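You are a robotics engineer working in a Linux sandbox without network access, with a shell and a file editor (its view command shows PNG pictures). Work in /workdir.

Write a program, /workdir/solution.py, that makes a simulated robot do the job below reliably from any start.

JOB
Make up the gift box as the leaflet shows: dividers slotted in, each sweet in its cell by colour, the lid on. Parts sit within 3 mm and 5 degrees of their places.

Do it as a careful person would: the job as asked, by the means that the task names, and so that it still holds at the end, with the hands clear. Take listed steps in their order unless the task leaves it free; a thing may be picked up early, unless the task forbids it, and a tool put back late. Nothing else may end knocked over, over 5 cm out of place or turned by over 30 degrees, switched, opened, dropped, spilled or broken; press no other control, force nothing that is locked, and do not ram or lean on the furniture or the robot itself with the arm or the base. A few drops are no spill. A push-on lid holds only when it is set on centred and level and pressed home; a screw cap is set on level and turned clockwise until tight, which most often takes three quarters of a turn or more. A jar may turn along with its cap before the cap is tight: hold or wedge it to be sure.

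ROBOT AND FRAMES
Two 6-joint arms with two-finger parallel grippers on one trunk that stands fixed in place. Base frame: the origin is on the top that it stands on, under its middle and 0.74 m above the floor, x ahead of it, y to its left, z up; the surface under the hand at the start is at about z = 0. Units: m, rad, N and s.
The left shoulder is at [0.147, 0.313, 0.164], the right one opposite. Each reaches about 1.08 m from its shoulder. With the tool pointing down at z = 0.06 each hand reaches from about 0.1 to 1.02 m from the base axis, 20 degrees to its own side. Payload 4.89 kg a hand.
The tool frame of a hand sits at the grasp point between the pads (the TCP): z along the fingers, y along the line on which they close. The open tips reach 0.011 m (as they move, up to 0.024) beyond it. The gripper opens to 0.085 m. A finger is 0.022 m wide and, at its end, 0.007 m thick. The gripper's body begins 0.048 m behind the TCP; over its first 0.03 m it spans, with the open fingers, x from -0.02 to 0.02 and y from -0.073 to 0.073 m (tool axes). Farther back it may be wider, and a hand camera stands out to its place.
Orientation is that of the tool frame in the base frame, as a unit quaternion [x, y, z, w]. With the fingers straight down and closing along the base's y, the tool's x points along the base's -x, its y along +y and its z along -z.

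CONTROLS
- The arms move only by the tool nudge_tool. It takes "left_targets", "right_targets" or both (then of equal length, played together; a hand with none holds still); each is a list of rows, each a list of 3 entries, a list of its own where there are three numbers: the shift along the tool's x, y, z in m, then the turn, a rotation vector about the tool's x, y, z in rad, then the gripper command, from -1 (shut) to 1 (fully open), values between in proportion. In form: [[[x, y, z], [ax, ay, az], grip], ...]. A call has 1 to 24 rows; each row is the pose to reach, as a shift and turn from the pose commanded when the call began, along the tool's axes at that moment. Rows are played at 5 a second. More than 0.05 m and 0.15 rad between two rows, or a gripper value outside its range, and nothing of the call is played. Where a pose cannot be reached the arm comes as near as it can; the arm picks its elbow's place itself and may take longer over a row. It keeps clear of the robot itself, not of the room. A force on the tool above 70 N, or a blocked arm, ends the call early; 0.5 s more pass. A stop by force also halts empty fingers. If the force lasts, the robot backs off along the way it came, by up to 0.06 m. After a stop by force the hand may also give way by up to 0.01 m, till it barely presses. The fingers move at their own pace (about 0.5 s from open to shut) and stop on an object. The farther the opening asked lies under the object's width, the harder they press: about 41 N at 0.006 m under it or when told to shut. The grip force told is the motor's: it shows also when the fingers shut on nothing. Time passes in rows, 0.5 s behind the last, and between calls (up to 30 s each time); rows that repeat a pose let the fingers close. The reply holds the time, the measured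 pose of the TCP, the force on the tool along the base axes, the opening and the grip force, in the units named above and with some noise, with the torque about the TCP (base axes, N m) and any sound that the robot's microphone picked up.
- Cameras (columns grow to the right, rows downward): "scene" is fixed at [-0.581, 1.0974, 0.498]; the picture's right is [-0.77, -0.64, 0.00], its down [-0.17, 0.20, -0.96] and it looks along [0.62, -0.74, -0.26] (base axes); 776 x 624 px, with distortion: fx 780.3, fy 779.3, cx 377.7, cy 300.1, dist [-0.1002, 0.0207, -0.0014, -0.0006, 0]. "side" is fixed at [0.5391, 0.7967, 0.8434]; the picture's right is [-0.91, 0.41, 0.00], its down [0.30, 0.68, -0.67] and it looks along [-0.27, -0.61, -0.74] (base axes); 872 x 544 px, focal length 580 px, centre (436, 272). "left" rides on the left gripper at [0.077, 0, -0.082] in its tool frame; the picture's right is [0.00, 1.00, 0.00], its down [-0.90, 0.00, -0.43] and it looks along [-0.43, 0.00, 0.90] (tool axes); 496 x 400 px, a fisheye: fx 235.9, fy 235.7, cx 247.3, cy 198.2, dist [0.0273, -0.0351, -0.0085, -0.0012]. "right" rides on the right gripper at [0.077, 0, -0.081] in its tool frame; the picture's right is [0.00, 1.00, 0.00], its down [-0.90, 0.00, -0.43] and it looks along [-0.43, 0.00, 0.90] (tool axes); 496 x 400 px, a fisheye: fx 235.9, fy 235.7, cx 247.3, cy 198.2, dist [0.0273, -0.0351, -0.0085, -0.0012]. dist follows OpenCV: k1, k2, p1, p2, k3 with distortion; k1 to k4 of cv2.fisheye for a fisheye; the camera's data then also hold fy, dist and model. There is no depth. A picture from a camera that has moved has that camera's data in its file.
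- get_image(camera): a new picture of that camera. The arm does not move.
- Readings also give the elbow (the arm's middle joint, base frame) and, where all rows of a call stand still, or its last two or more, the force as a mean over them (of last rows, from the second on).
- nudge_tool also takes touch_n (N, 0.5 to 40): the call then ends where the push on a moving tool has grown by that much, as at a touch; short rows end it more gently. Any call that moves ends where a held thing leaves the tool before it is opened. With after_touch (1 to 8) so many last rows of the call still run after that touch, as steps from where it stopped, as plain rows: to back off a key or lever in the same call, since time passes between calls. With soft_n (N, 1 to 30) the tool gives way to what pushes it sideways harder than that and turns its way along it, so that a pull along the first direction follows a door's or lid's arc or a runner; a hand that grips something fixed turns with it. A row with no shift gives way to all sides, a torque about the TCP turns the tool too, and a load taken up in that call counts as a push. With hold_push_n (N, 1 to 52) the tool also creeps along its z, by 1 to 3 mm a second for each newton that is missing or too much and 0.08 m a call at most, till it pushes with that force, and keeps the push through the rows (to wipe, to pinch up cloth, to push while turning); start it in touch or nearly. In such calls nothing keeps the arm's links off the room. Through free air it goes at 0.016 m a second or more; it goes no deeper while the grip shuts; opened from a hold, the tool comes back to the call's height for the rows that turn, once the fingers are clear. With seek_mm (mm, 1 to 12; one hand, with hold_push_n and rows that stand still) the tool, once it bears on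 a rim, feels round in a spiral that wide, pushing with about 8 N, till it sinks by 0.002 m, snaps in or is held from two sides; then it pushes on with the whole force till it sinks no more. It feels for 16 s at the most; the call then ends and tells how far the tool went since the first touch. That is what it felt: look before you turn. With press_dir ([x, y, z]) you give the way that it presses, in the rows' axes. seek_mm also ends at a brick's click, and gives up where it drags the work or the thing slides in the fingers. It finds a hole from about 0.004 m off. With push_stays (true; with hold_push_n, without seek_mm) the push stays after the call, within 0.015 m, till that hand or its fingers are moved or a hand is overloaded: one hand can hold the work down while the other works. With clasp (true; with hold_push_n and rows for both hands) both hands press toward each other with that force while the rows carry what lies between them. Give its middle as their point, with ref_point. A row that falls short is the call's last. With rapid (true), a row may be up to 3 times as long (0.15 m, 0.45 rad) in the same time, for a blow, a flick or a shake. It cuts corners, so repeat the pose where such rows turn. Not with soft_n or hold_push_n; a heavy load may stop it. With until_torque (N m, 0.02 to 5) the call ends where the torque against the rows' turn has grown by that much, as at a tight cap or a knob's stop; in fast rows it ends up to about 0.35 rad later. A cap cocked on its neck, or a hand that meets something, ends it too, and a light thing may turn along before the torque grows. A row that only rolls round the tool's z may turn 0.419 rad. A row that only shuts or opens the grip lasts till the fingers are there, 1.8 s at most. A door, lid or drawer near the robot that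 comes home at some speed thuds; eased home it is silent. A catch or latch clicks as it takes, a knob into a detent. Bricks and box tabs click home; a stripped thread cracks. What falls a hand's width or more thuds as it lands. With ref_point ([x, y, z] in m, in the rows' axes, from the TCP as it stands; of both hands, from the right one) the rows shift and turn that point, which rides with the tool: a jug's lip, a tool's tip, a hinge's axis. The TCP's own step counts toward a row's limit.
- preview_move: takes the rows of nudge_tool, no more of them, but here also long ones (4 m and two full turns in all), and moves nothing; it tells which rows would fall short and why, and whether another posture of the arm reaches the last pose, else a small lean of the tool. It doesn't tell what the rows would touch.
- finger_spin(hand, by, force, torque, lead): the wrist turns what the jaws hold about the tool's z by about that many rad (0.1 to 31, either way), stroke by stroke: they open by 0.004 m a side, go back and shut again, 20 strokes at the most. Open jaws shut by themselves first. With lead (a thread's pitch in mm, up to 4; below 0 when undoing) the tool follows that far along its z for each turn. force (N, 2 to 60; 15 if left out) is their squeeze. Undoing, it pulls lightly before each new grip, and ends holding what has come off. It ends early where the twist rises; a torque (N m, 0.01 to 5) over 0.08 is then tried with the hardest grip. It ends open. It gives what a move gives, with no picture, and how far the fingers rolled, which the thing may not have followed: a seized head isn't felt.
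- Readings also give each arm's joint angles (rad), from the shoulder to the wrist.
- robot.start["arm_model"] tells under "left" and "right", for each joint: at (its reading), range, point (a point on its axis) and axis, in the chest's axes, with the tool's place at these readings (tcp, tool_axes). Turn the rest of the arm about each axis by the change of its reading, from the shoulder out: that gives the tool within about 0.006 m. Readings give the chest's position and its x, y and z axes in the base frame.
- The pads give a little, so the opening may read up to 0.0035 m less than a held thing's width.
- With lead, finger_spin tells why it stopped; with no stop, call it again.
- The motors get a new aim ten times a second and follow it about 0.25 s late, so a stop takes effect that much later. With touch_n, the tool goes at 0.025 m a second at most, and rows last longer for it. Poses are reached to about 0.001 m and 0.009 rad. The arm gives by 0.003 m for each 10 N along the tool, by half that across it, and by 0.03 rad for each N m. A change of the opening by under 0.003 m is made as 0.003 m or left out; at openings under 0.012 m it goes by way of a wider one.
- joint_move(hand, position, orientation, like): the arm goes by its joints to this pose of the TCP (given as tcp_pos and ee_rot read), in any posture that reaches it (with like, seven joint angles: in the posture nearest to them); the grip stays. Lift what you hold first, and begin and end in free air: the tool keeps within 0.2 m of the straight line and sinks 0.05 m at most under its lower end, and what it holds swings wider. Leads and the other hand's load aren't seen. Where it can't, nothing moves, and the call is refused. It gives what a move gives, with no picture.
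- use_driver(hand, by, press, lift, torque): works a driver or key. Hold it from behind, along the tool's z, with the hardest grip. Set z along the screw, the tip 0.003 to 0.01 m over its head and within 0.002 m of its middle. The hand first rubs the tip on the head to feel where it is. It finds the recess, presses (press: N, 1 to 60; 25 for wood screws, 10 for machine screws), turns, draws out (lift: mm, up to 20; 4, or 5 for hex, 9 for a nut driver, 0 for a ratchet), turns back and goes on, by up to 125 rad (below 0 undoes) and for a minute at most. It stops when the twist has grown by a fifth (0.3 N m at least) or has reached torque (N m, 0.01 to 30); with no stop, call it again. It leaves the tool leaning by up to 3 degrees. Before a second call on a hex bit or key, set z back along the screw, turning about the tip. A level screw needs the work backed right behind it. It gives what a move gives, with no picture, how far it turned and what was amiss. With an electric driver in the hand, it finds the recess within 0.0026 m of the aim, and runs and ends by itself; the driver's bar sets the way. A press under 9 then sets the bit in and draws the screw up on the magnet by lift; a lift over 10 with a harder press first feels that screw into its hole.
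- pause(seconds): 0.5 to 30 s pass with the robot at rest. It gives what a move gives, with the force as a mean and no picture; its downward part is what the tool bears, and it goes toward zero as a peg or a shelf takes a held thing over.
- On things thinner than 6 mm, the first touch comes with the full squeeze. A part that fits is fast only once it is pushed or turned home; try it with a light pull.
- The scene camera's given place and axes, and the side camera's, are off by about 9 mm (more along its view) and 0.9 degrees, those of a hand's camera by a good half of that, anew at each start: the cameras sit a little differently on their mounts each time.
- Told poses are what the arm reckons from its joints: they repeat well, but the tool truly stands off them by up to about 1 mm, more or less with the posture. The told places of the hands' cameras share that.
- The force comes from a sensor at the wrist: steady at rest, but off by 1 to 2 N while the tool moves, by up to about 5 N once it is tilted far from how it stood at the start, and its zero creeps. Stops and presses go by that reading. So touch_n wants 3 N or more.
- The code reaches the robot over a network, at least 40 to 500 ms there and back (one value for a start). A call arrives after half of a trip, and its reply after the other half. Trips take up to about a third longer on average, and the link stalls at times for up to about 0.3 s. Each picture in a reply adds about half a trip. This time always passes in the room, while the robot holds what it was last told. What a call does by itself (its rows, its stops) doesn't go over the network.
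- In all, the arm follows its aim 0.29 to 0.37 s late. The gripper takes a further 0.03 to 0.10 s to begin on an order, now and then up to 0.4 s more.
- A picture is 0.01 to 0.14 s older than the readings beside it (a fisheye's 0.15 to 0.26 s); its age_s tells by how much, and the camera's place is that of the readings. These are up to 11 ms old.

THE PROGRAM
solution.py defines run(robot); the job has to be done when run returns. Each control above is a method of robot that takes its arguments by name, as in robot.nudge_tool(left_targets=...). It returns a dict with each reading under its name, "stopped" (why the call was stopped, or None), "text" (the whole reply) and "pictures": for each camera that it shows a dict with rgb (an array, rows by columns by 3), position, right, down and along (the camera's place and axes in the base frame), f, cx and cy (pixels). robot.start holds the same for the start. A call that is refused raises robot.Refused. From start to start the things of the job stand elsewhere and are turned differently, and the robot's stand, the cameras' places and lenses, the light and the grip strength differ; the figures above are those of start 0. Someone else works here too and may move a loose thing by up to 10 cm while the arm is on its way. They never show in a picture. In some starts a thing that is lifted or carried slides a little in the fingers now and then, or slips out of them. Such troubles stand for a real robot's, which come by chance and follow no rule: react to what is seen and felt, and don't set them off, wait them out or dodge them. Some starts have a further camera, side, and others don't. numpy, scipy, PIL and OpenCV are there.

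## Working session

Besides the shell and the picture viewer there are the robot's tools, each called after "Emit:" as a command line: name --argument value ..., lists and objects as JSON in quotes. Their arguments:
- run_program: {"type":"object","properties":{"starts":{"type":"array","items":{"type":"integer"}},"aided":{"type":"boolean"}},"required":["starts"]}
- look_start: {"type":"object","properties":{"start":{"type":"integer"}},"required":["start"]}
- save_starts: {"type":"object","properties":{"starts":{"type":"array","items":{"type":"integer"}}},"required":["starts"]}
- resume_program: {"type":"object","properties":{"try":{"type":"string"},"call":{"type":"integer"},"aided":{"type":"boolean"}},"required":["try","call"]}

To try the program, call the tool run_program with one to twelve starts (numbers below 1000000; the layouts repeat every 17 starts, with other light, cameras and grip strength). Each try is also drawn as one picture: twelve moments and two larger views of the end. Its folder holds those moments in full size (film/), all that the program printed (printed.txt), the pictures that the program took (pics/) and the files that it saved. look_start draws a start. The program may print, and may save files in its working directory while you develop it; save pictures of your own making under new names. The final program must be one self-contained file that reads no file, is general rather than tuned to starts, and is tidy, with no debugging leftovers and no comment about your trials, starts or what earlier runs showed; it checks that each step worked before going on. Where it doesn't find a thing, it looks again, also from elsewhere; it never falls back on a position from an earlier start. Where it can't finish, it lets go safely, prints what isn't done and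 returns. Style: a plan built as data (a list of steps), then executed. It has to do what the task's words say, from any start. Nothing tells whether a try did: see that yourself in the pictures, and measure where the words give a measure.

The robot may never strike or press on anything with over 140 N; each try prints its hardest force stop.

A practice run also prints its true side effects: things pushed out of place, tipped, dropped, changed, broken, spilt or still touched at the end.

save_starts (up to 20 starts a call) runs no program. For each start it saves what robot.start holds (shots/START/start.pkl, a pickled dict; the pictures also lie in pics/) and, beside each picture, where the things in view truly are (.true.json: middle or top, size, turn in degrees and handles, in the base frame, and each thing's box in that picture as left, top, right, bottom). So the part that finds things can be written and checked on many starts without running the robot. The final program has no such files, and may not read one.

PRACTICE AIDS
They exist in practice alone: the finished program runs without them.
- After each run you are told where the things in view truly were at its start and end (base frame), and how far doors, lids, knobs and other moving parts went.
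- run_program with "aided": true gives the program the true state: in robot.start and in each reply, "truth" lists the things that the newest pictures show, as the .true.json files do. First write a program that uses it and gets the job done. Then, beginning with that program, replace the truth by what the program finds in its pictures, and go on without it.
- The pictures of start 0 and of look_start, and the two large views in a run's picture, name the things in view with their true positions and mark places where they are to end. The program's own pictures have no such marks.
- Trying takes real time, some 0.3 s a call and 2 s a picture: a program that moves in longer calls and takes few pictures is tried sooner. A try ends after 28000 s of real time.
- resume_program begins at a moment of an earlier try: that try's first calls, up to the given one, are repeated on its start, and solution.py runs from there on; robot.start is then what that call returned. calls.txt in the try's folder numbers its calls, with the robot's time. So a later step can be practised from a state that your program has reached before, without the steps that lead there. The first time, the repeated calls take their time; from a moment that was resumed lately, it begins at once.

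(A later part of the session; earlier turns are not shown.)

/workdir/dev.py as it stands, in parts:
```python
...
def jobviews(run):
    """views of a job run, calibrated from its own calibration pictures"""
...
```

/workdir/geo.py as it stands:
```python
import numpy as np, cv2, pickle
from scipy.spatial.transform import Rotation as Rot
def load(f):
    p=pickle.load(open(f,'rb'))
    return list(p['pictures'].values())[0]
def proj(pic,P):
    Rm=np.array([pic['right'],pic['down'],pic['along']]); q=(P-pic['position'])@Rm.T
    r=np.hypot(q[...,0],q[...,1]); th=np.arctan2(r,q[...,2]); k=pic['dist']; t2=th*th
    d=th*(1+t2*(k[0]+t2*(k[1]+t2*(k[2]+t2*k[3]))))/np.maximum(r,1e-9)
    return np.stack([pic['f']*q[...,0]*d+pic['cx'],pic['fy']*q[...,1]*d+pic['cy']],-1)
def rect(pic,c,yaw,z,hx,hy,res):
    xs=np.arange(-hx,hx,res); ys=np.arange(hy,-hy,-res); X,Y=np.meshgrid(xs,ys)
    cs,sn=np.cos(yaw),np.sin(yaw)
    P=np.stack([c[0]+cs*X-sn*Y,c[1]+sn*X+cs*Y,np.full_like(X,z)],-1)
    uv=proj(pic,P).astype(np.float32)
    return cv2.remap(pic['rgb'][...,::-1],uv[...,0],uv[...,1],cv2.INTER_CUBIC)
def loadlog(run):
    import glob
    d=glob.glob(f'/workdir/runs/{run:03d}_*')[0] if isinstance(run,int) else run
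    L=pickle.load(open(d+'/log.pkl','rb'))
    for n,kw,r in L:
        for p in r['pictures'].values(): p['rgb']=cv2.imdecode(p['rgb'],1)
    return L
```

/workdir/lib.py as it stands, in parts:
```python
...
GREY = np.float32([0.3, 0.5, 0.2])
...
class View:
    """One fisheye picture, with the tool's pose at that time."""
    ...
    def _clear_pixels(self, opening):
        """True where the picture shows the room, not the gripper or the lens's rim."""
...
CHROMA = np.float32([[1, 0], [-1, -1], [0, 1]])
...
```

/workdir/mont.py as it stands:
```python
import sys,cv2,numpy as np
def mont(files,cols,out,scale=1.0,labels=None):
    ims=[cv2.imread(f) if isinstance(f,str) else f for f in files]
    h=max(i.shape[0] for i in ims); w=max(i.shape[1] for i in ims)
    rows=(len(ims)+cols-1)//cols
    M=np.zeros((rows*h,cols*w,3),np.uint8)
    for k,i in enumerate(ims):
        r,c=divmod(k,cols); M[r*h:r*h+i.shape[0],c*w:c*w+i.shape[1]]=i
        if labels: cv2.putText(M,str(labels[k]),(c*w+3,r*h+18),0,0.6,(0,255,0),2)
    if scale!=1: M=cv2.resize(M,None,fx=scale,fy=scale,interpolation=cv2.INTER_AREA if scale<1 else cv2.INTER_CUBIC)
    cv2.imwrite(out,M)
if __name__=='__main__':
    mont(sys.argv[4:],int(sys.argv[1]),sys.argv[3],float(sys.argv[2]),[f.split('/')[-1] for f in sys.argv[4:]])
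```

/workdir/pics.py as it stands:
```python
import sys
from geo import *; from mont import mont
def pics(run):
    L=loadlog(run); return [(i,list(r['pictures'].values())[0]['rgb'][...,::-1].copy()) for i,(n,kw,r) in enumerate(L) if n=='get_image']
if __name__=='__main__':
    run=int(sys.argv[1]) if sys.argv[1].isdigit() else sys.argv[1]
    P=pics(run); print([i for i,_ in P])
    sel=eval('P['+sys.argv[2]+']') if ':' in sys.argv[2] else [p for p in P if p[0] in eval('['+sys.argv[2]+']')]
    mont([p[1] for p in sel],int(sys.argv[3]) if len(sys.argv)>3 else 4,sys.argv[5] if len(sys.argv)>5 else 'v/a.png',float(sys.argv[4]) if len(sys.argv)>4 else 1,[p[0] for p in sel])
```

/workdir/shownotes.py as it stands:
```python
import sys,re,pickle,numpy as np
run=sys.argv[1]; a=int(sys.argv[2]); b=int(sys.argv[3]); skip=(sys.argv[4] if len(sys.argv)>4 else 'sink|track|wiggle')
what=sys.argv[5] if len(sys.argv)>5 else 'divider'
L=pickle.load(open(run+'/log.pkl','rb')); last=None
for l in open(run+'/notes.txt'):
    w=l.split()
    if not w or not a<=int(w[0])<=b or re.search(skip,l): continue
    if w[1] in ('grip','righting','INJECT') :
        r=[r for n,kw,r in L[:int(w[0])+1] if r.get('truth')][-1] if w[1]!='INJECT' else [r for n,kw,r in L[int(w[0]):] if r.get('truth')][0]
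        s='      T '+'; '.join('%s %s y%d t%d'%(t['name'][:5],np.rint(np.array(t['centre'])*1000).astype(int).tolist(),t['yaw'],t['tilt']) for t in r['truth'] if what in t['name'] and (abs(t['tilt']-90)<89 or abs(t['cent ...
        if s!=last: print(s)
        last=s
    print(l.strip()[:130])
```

```bash
cd /workdir && grep -n "INJECT\|STEP\|TROUBLE" runs/021_start2/notes.txt | head -30 | cut -c1-140; for d in runs/018_* runs/022_*; do awk '/ sweet (pink|green|purple|white|yellow) -?[0-9]/ && $2=="sweet"{n++} $2=="pinch" && n{c[n]++; n=0} END{printf "%d/%d ", c[1], c[2]}' $d/notes.txt; done
```

```text
1:0 STEP clear the hands
2:4 STEP look at the box with the left hand
4:15 STEP look at the box with the right hand
6:27 STEP slot in the first long divider
12:54 INJECT [230.2,37.4,92.2] False
13:54 TROUBLE it has slipped out of the right hand
14:58 STEP slot in the first long divider
27:84 TROUBLE the fingers did not get hold of it
28:88 STEP slot in the first long divider
36:102 TROUBLE the long divider is not where it was seen
37:106 STEP slot in the first long divider
93:194 STEP slot in the second long divider
99:220 INJECT [158.9,-48.6,92.2] False
100:220 TROUBLE it has slipped out of the right hand
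101:224 STEP slot in the second long divider
154:308 STEP slot in the first short divider
160:336 INJECT [244.2,13.1,93.8] False
161:336 TROUBLE it has slipped out of the right hand
162:340 STEP slot in the first short divider
173:364 TROUBLE the fingers did not get hold of it
174:368 STEP slot in the first short divider
188:389 TROUBLE the short divider is not where it was seen
189:393 STEP slot in the first short divider
365:656 TROUBLE it does not go into its grooves
366:701 STEP slot in the first short divider
556:983 TROUBLE it does not go into its grooves
557:1027 STEP slot in the first short divider
768:1333 TROUBLE it does not go into its grooves
769:1379 STEP slot in the first short divider
922:1610 TROUBLE it does not go into its grooves
0/11 0/12 0/10 0/13 0/11 0/12 0/11 0/10 0/12 0/11 0/12 0/12 1/11 0/10 0/14 0/12 
```

```bash
cd /workdir && python3 shownotes.py runs/021_start2 190 420 2>&1 | cut -c1-150 | head -90; python3 pics.py runs/021_start2 "0:0" 2>&1 | head -1 | cut -c1-500
```

```text
190 home True 5.997 -0.084
194 seated 0.881 [0.,-0.142,0.]
194 STEP slot in the second long divider
      T 
201 grip False [1.8,-0.,0.] [0.,0.,32.] 0.136
204 divider 0.944 [1.9,-0.9,0.] [0.,0.,-0.002]
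206 divider 0.913 [0.213,0.077,0.] [0.,0.,-0.]
215 reached [0.276,-0.349,-0.1] -0.280
216 clamp 0.004 19.500
      T long  [103, -125, 28] y-77 t4; divid [111, -173, 9] y-77 t0
220 INJECT [158.9,-48.6,92.2] False
220 TROUBLE it has slipped out of the right hand
224 STEP slot in the second long divider
233 stray long 0.802 1.393 [97.,-127.9,30.5] [0.1,0.6,0.8]
233 stray long 0.622 -0.114 [106.,-161.8,28.4] [0.1,0.6,0.8]
233 stray short 0.836 5.828 [160.7,-163.1,18.4] [0.,-0.,1.]
233 stray short 0.751 -0.080 [227.3,53.1,33.4] [-0.,-0.1,-1.]
233 stray short 0.708 0.003 [231.1,21.4,33.7] [-0.,0.1,1.]
233 stray short 0.585 6.160 [127.3,-171.3,19.2] [0.,-0.,1.]
233 stray short 0.520 -0.147 [237.5,22.6,55.6] [0.,0.5,0.9]
      T long  [103, -125, 28] y-77 t4
234 grip False [1.8,0.1,0.5] [60.,3.,31.8] 0.007
237 divider 0.429 [0.001,0.089,-0.] [-0.,0.,-0.]
240 divider 0.437 [0.001,0.246,-0.] [-0.,-0.,-0.001]
250 reached [0.5,0.6,-0.3] -0.310
251 clamp 0.004 19.400
268 level 3.347 [0.003,-0.001] 10.160
271 held 0.667 [0.,-0.081,-0.] 0.007
304 home True 6.162 0.007
308 seated 0.868 [0.,0.277,0.]
308 STEP slot in the first short divider
      T 
315 grip False [1.8,-0.,0.] [0.,0.,32.] 0.082
318 divider 0.912 [1.7,-1.8,0.] [0.,0.,-0.005]
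321 divider 0.842 [-0.167,0.156,0.] [0.,0.,-0.001]
330 reached [-0.333,0.307,0.3] 0.250
331 clamp 0.004 19.500
      T short [244, 22, 39] y-85 t167; divid [111, -173, 9] y-77 t0
336 INJECT [244.2,13.1,93.8] False
336 TROUBLE it has slipped out of the right hand
340 STEP slot in the first short divider
349 stray long 0.677 -2.370 [295.4,46.1,17.1] [0.,0.1,-1.]
349 stray long 0.629 0.421 [360.,51.,19.6] [-0.,0.3,-0.9]
349 stray short 0.623 0.327 [226.9,53.9,33.9] [-0.,0.2,1.]
349 stray short 0.602 -0.986 [310.3,152.4,49.4] [-0.,0.7,0.7]
      T short [244, 22, 39] y-85 t167
350 grip False [0.1,-0.,0.6] [-0.,-3.,-7.8] 0.006
352 divider 0.492 [0.4,0.8,0.] [0.,0.,0.011]
354 divider 0.462 [0.4,0.7,-0.] [0.,-0.,0.01]
363 reached [0.229,-0.353,0.073] 0.300
364 clamp 0.000 18.400
364 TROUBLE the fingers did not get hold of it
368 STEP slot in the first short divider
377 stray long 0.728 -1.813 [294.4,49.7,19.1] [0.,0.,-1.]
377 stray long 0.560 -0.208 [360.,54.1,20.3] [-0.,0.3,-1.]
377 stray short 0.465 0.301 [310.9,152.9,53.1] [0.,0.7,0.8]
386 stray long 0.737 3.261 [355.8,56.,19.3] [0.,0.,1.]
386 stray long 0.646 -1.251 [291.6,49.4,16.2] [-0.,-0.2,-1.]
386 stray long 0.452 -0.741 [297.3,52.2,39.1] [0.,0.3,0.9]
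386 stray short 0.498 0.810 [308.9,161.4,41.9] [0.,0.5,0.8]
386 stray short 0.497 -0.017 [234.3,55.5,53.2] [0.,0.6,0.8]
386 stray short 0.477 0.324 [227.9,57.5,32.5] [0.,-0.,1.]
      T short [244, 26, 39] y-85 t167
387 grip False [0.111,0.004,0.417] [0.,3.,31.8] 0.001
389 divider 0.317 [0.6,0.9,0.] [0.,-0.,0.007]
389 TROUBLE the short divider is not where it was seen
393 STEP slot in the first short divider
402 stray long 0.734 -2.106 [294.3,49.3,18.9] [-0.,0.1,-1.]
402 stray long 0.604 0.432 [355.6,54.4,18.8] [0.,0.,1.]
402 stray short 0.544 -0.236 [309.5,159.6,44.2] [0.1,0.6,0.8]
402 stray short 0.491 0.153 [226.8,57.1,33.4] [0.,0.2,1.]
402 stray short 0.468 -0.040 [235.7,27.,36.3] [0.,0.4,-0.9]
411 stray long 0.791 2.864 [356.5,56.1,17.6] [0.,-0.,1.]
411 stray long 0.595 -1.033 [296.1,50.4,16.5] [-0.,0.2,-1.]
411 stray long 0.452 -0.869 [297.7,46.8,38.8] [0.,0.4,0.9]
411 stray short 0.639 0.404 [309.4,161.5,41.8] [-0.,0.6,0.8]
411 stray short 0.523 0.545 [227.7,57.8,33.] [-0.,-0.,1.]
411 stray short 0.506 -0.120 [234.2,55.9,53.2] [0.,0.6,0.8]
418 grip False [1.8,-0.,0.] [0.,0.,32.] 0.110
[7, 9, 11, 13, 15, 19, 21, 23, 25, 27, 30, 33, 38, 40, 61, 64, 67, 71, 73, 92, 95, 98, 102, 109, 112, 115, 118, 121, 124, 127, 129, 143, 157, 194, 197, 200, 204, 206, 227, 230, 233, 237, 240, 255, 258, 260, 271, 308, 311, 314, 318, 321, 343, 346, 349, 352, 354, 371, 374, 377, 380, 383, 386, 389, 396, 399, 402, 405, 408, 411, 414, 417, 421, 425, 441, 457, 488, 506, 538, 555, 573, 590, 625, 642, 705, 708, 711, 714, 717, 720, 723, 726, 730, 732, 748, 763, 796, 814, 845, 863, 898, 915, 948, 963, 103
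```

```bash
cd /workdir && python3 pics.py runs/021_start2 "61,64,67,343,346,349,352,354,227" 3 1.2 >/dev/null
```

```text
(no output)
```

View /workdir/v/a.png

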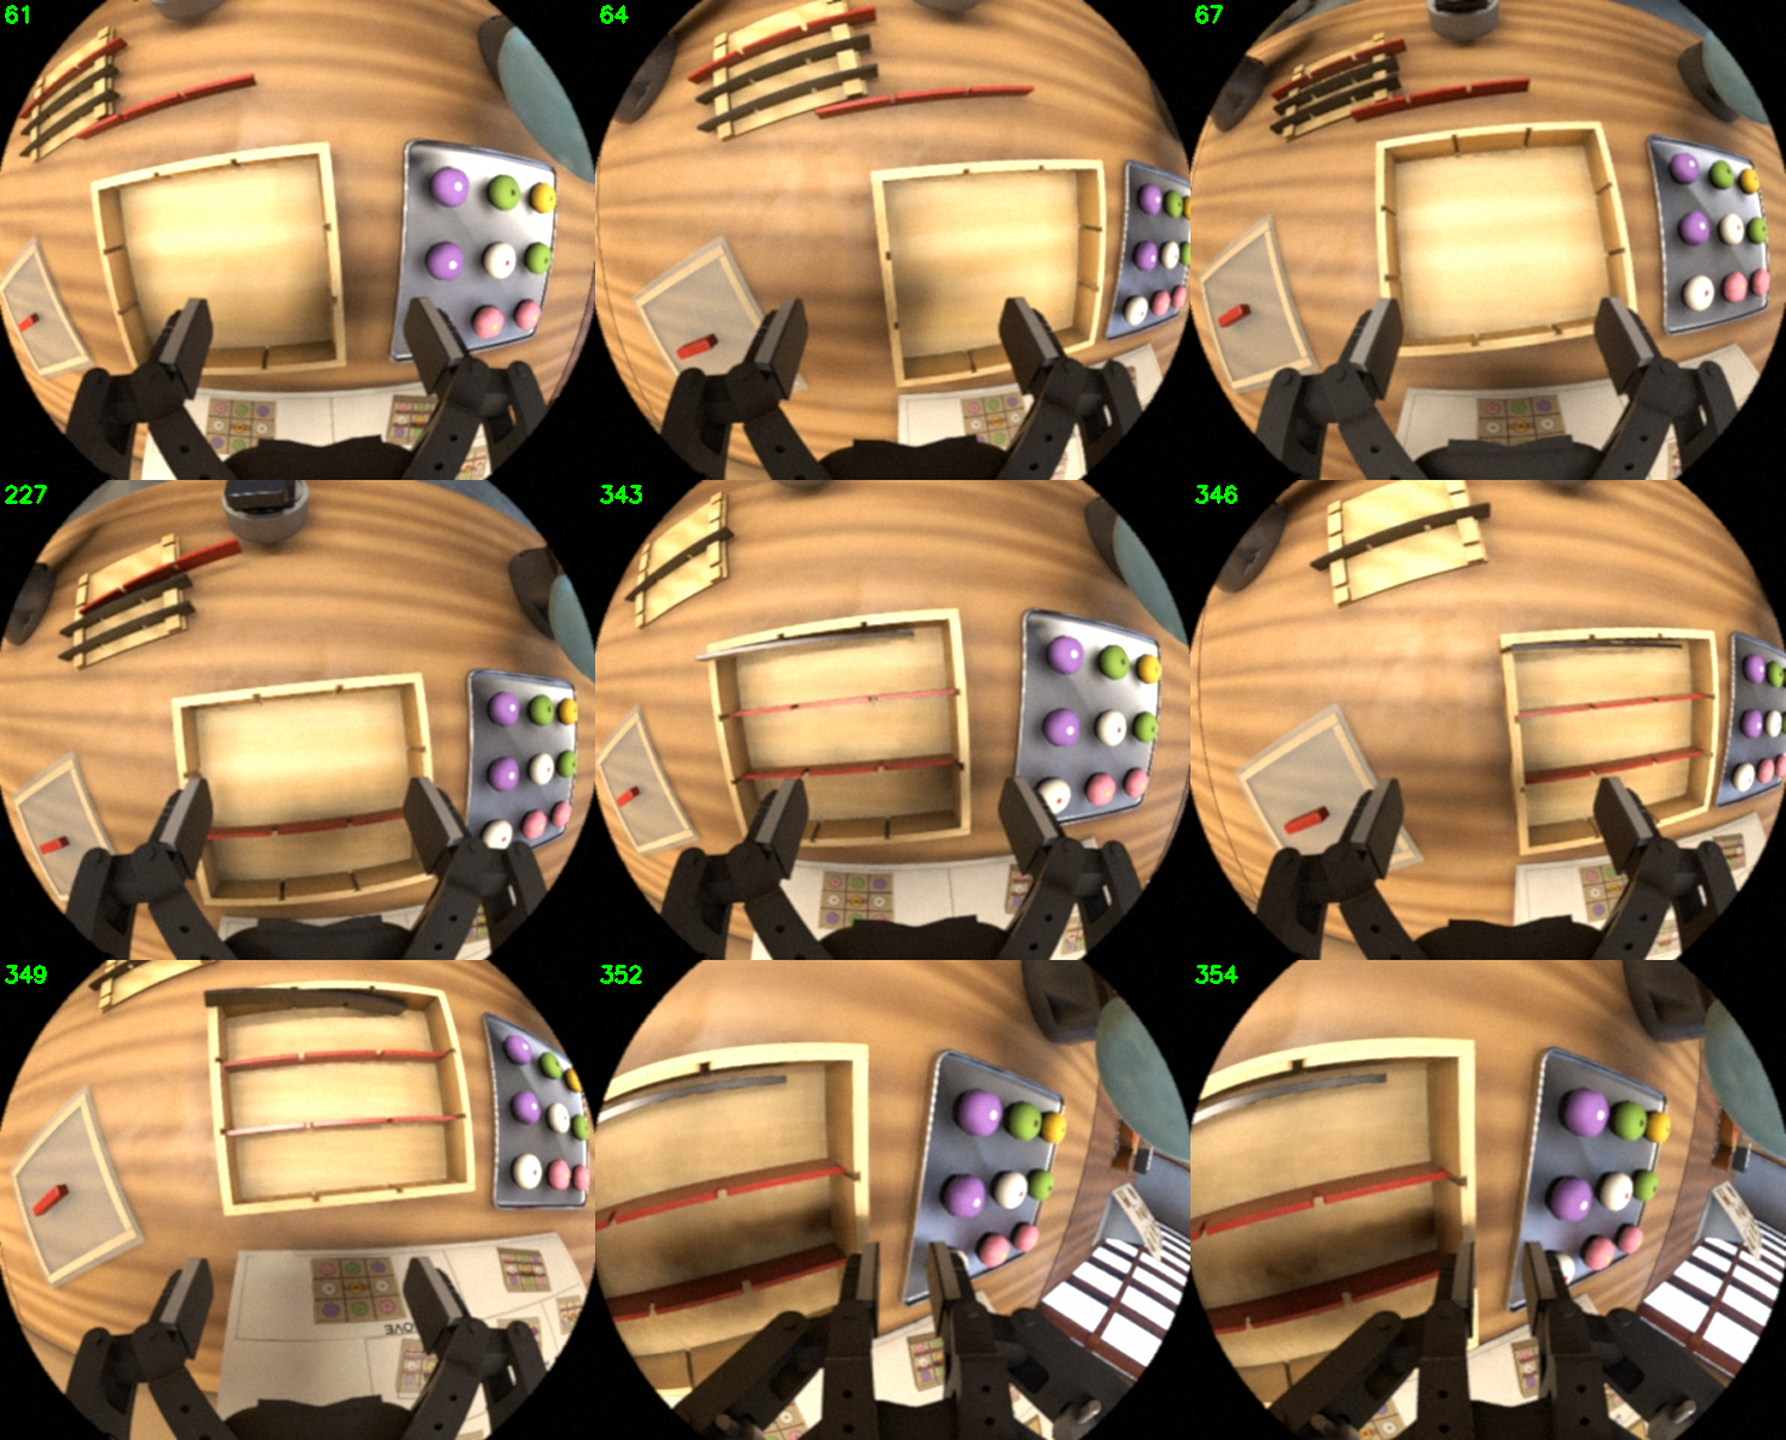

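```bash
cd /workdir && cat > mkset.py <<'E'
# collects the surveys of aided runs: views, box, slotted, truth
from dev import *
import sys
out=[]
for run in sys.argv[2:]:
    V,L=jobviews(run); notes=[l.split() for l in open(run+'/notes.txt') if l.strip() and l.split()[0].isdigit()]
    ends=sorted({int(w[0]) for w in notes if w[1]=='stray'}); seen=set()
    for e in ends:
        ks=[i for i in sorted(V) if i<=e and V[i].side=='right' and V[i].opening>0.08][-3:]
        ks=[k for k in ks if e-k<8]
        T=[]
        for k in ks:
            for t in V[k].truth or []:
                if not any(u['name']==t['name'] and np.linalg.norm(np.array(u['centre'])-t['centre'])<0.003 for u in T): T.append(t)
        key=tuple(sorted((t['name'],*np.rint(np.array(t['centre'])*200)) for t in T if 'divider' in t['name']))+tuple(np.rint(V[ks[0]].tool.pos*30))
        if key in seen or len(ks)<2: continue
        seen.add(key)
        vs=[]
        for k in ks:
            d={a:b for a,b in V[k].__dict__.items() if a not in ('rgb','grey','log','clear','raw','truth')}
            vs.append((k,d,cv2.imencode('.png',V[k].raw)[1]))
        out.append((run,e,vs,T))
    print(run,len(out),flush=True); del V,L
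pickle.dump(out,open(sys.argv[1],'wb'))
E
python3 mkset.py v/surveys.pkl runs/021_start* && cat >> dev.py <<'E'
def mkview(d,png):
    v=View.__new__(View); v.__dict__.update(d); v.raw=cv2.imdecode(png,1)
    v.rgb=cv2.GaussianBlur(v.raw.astype(np.float32),(0,0),0.6); v.grey=v.rgb@GREY; v.log=np.log(v.rgb+8); v.clear=v._clear_pixels(v.opening); return v
def surveys(name='v/surveys.pkl',sel=None):
    for j,(run,e,vs,T) in enumerate(pickle.load(open(name,'rb'))):
        if sel is None or j in sel: yield j,run,e,[mkview(d,png) for k,d,png in vs],T
E
python3 - <<'E'
from dev import *
for j,run,e,W,T in surveys():
    print(j,run[9:],e,len(W),'; '.join('%s %s y%d t%d'%(t['name'][:5],np.rint(np.array(t['centre'])*1000).astype(int).tolist(),t['yaw'],t['tilt']) for t in T if t['name'].endswith('divider') and (abs(t['tilt']-90)<89 or abs(t['centre'][2]-0.019)>0.0011)))
print(T[0])
E
```

```text
runs/021_start0 8
runs/021_start1 12
runs/021_start12 16
runs/021_start13 17
runs/021_start14 20
runs/021_start2 31
runs/021_start3 37
runs/021_start4 38
runs/021_start5 43
runs/021_start7 46
runs/021_start8 58
runs/021_start9 67
0 start0 66 3 long  [285, -7, 36] y-133 t101
1 start0 183 3 
2 start0 192 3 
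3 start0 208 3 
4 start0 256 3 long  [179, -94, 20] y-93 t4
5 start0 265 3 long  [179, -94, 20] y-93 t4
6 start0 389 3 short [202, -196, 24] y-92 t176
7 start0 398 3 short [202, -196, 24] y-92 t176
8 start1 69 3 long  [298, -144, 33] y-150 t94
9 start1 195 3 long  [275, -109, 12] y177 t0
10 start1 306 3 short [278, -176, 15] y-130 t90
11 start1 434 3 short [277, -106, 41] y-130 t99
12 start12 90 3 long  [347, -170, 29] y-12 t89
13 start12 225 3 long  [294, -297, 34] y-143 t79
14 start12 349 3 short [293, -298, 2] y-17 t90
15 start12 412 3 short [293, -298, 2] y-17 t90
16 start13 204 3 short [316, -161, 20] y-169 t89
17 start14 86 3 long  [377, -395, 11] y-69 t32
18 start14 106 3 long  [377, -395, 11] y-69 t35; short [341, -359, 25] y-72 t176
19 start14 126 3 long  [380, -394, 2] y-70 t90; short [335, -361, 20] y-70 t170
20 start2 67 3 long  [163, -22, 12] y-80 t0
21 start2 124 3 long  [163, -22, 12] y-80 t0
22 start2 233 3 long  [103, -125, 28] y-77 t4
23 start2 349 3 short [244, 22, 39] y-85 t167
24 start2 377 3 short [244, 26, 39] y-85 t167
25 start2 386 3 short [244, 26, 39] y-85 t167
26 start2 720 3 short [253, -21, 44] y-81 t163
27 start2 1046 3 short [261, -40, 45] y-79 t163
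28 start2 1398 3 long  [342, 105, 30] y-68 t90; short [275, -17, 46] y-68 t162
29 start2 1663 3 long  [357, 99, 29] y-65 t90; short [293, -24, 46] y-66 t162
30 start2 1672 3 long  [357, 99, 29] y-65 t90; short [293, -24, 46] y-66 t162
31 start3 98 3 long  [278, -120, 48] y-85 t90
32 start3 235 3 
33 start3 568 3 
34 start3 688 3 short [330, -408, 29] y-94 t180
35 start3 697 3 short [330, -408, 29] y-94 t180
36 start3 817 3 short [327, -182, 40] y-85 t90
37 start4 317 3 short [327, -190, 43] y-166 t122
38 start5 130 3 
39 start5 203 3 
40 start5 277 3 
41 start5 423 3 short [299, -139, 36] y-127 t100
42 start5 558 3 short [331, -76, 43] y-160 t103
43 start7 85 3 long  [297, -223, 12] y-61 t0
44 start7 213 3 long  [274, -68, 37] y-112 t89
45 start7 416 3 short [263, -284, 19] y-65 t90
46 start8 137 3 long  [301, -208, 12] y0 t0
47 start8 146 3 long  [301, -208, 12] y0 t0
48 start8 656 3 
49 start8 665 3 
50 start8 967 3 
51 start8 976 3 
52 start8 1291 3 
53 start8 1300 3 
54 start8 1598 3 short [371, -304, 25] y-85 t176
55 start8 1900 3 short [373, -304, 25] y-85 t176
56 start8 2194 3 short [373, -305, 25] y-85 t176
57 start8 2485 3 short [374, -305, 29] y-84 t180
58 start9 87 3 long  [331, -145, 2] y21 t90
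59 start9 280 3 
60 start9 289 3 
61 start9 421 3 
62 start9 430 3 
63 start9 575 3 short [269, -335, 25] y-57 t175
64 start9 584 3 short [269, -335, 25] y-57 t175
65 start9 683 3 
66 start9 692 3 
{'name': 'wooden gift box', 'centre': [0.359, 0.034, 0.023], 'size': [0.222, 0.198, 0.046], 'yaw': 99.0, 'tilt': 0, 'foot_top_z': [0.0, 0.046]}
```

```bash
cd /workdir && python3 - <<'E'
from dev import *
ims=[];lab=[]
for j,run,e,W,T in surveys(sel=[1,4,6,11,14,17,19,32,34,37,38,41,42,45,46,58,59,61]):
    v=W[1] if j%2 else W[0]
    ims.append(v.raw[:300,40:456,::-1].copy()); lab.append(j)
mont(ims,4,'v/a.png',1.1,lab)
E
```

```text
(no output)
```

View /workdir/v/a.png

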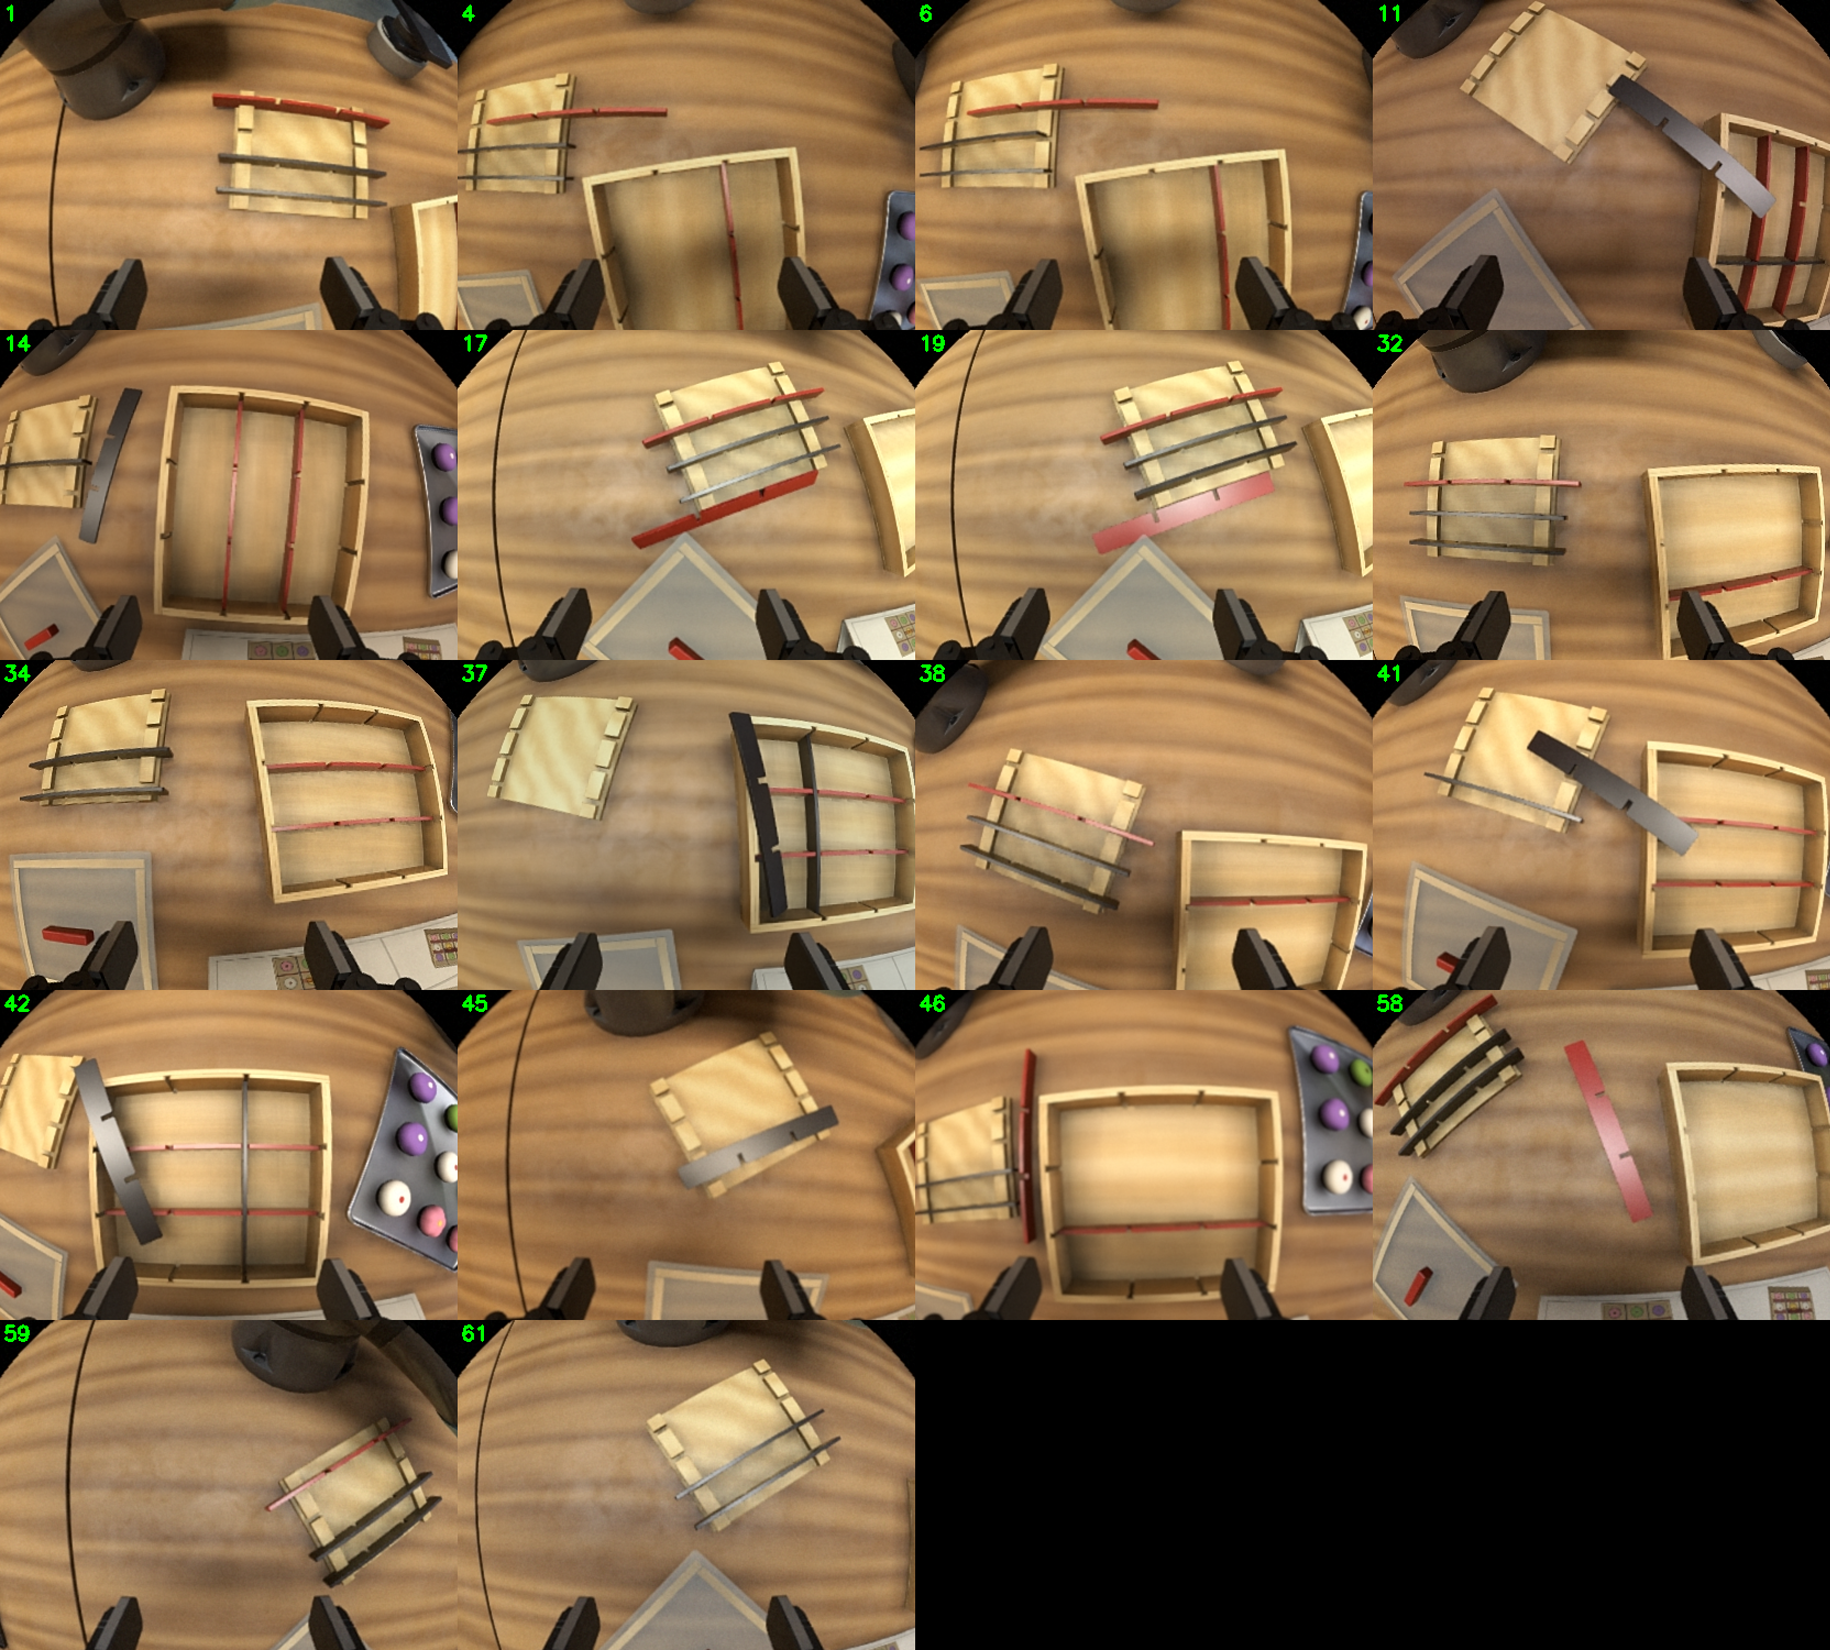

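```bash
cd /workdir && cat > t.py <<'E'
from dev import *
def maps(v):
    c=v.log@CHROMA; c=c-np.median(c[v.clear],0)
    l=c[...,0]+c[...,1]; s=c[...,1]-c[...,0]
    return l,s
ims=[];lab=[]
for j,run,e,W,T in surveys(sel=[4,11,19,23,38,42,46,61]):
    v=W[1] if j%2 else W[0]
    l,s=maps(v)
    ims.append(v.raw[:300,40:456,::-1].copy()); lab.append(j)
    for m in (l,s):
        ims.append(cv2.applyColorMap(np.uint8(np.clip(m[:300,40:456]+0.25,0,1.5)/1.5*255),cv2.COLORMAP_TURBO)); lab.append(j)
mont(ims,6,'v/a.png',0.8,lab)
E
python3 t.py
```

```text
(no output)
```

View /workdir/v/a.png

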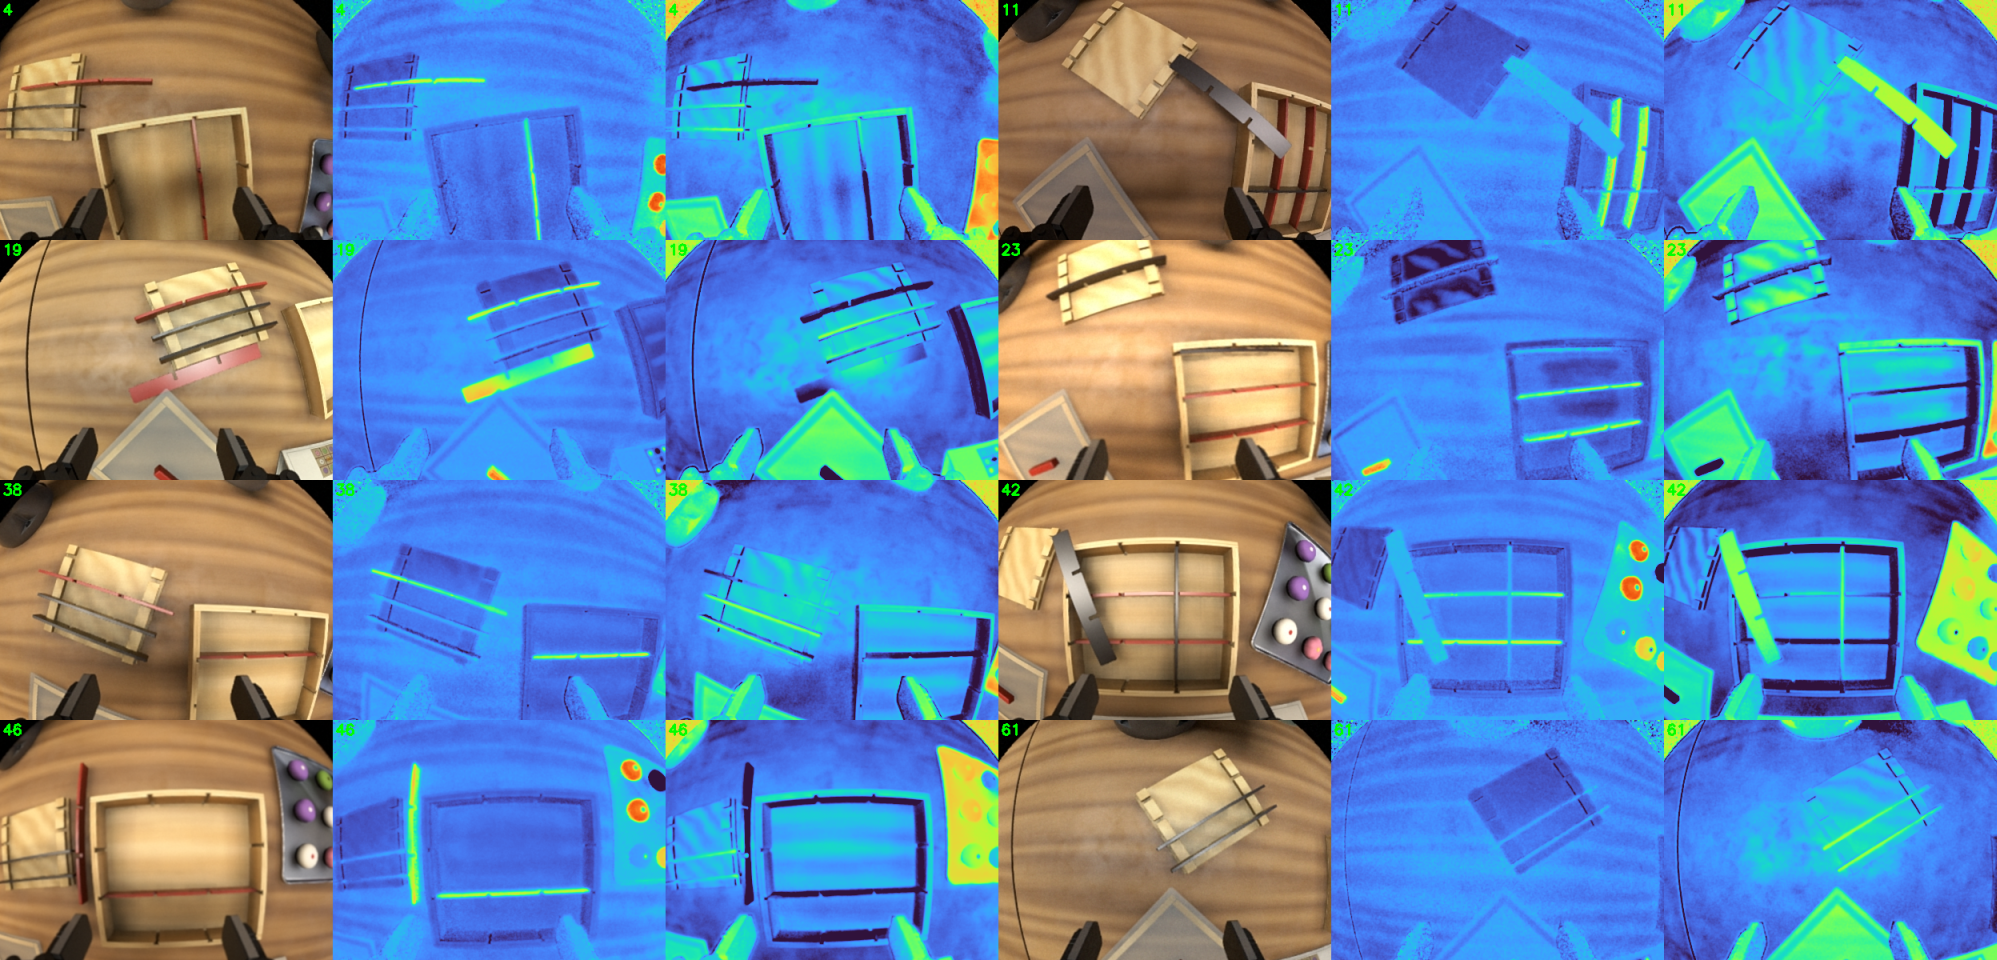

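```bash
cd /workdir && cat > t.py <<'E'
from dev import *
def maps(v):
    r=v.rgb/np.median(v.rgb[v.clear],0)
    R,G,B=r.transpose(2,0,1)
    a=-np.log(np.maximum((R-0.5*B)/0.5,0)+0.05)
    b=-np.log(np.maximum((G-0.62*B)/0.38,0)+0.05)
    return a,b
ims=[];lab=[]
for j,run,e,W,T in surveys(sel=[4,11,19,23,38,42,46,61]):
    v=W[1] if j%2 else W[0]; print(j,np.median(v.rgb[v.clear],0))
    l,s=maps(v)
    ims.append(v.raw[:300,40:456,::-1].copy()); lab.append(j)
    for m in (l,s):
        ims.append(cv2.applyColorMap(np.uint8(np.clip(m[:300,40:456]+0.5,0,3)/3*255),cv2.COLORMAP_TURBO)); lab.append(j)
mont(ims,6,'v/a.png',0.8,lab)
E
python3 t.py
```

```text
4 [153.26038 116.07516  73.56113]
11 [138.9092  103.82626  73.53123]
19 [185.61273 153.2588  108.04936]
23 [219.576   168.73685 112.42095]
38 [175.90477  135.39809   91.405556]
42 [168.89012 133.79202  94.30208]
46 [168.0074   126.557175  84.41157 ]
61 [160.36305 129.81894  93.64627]
```

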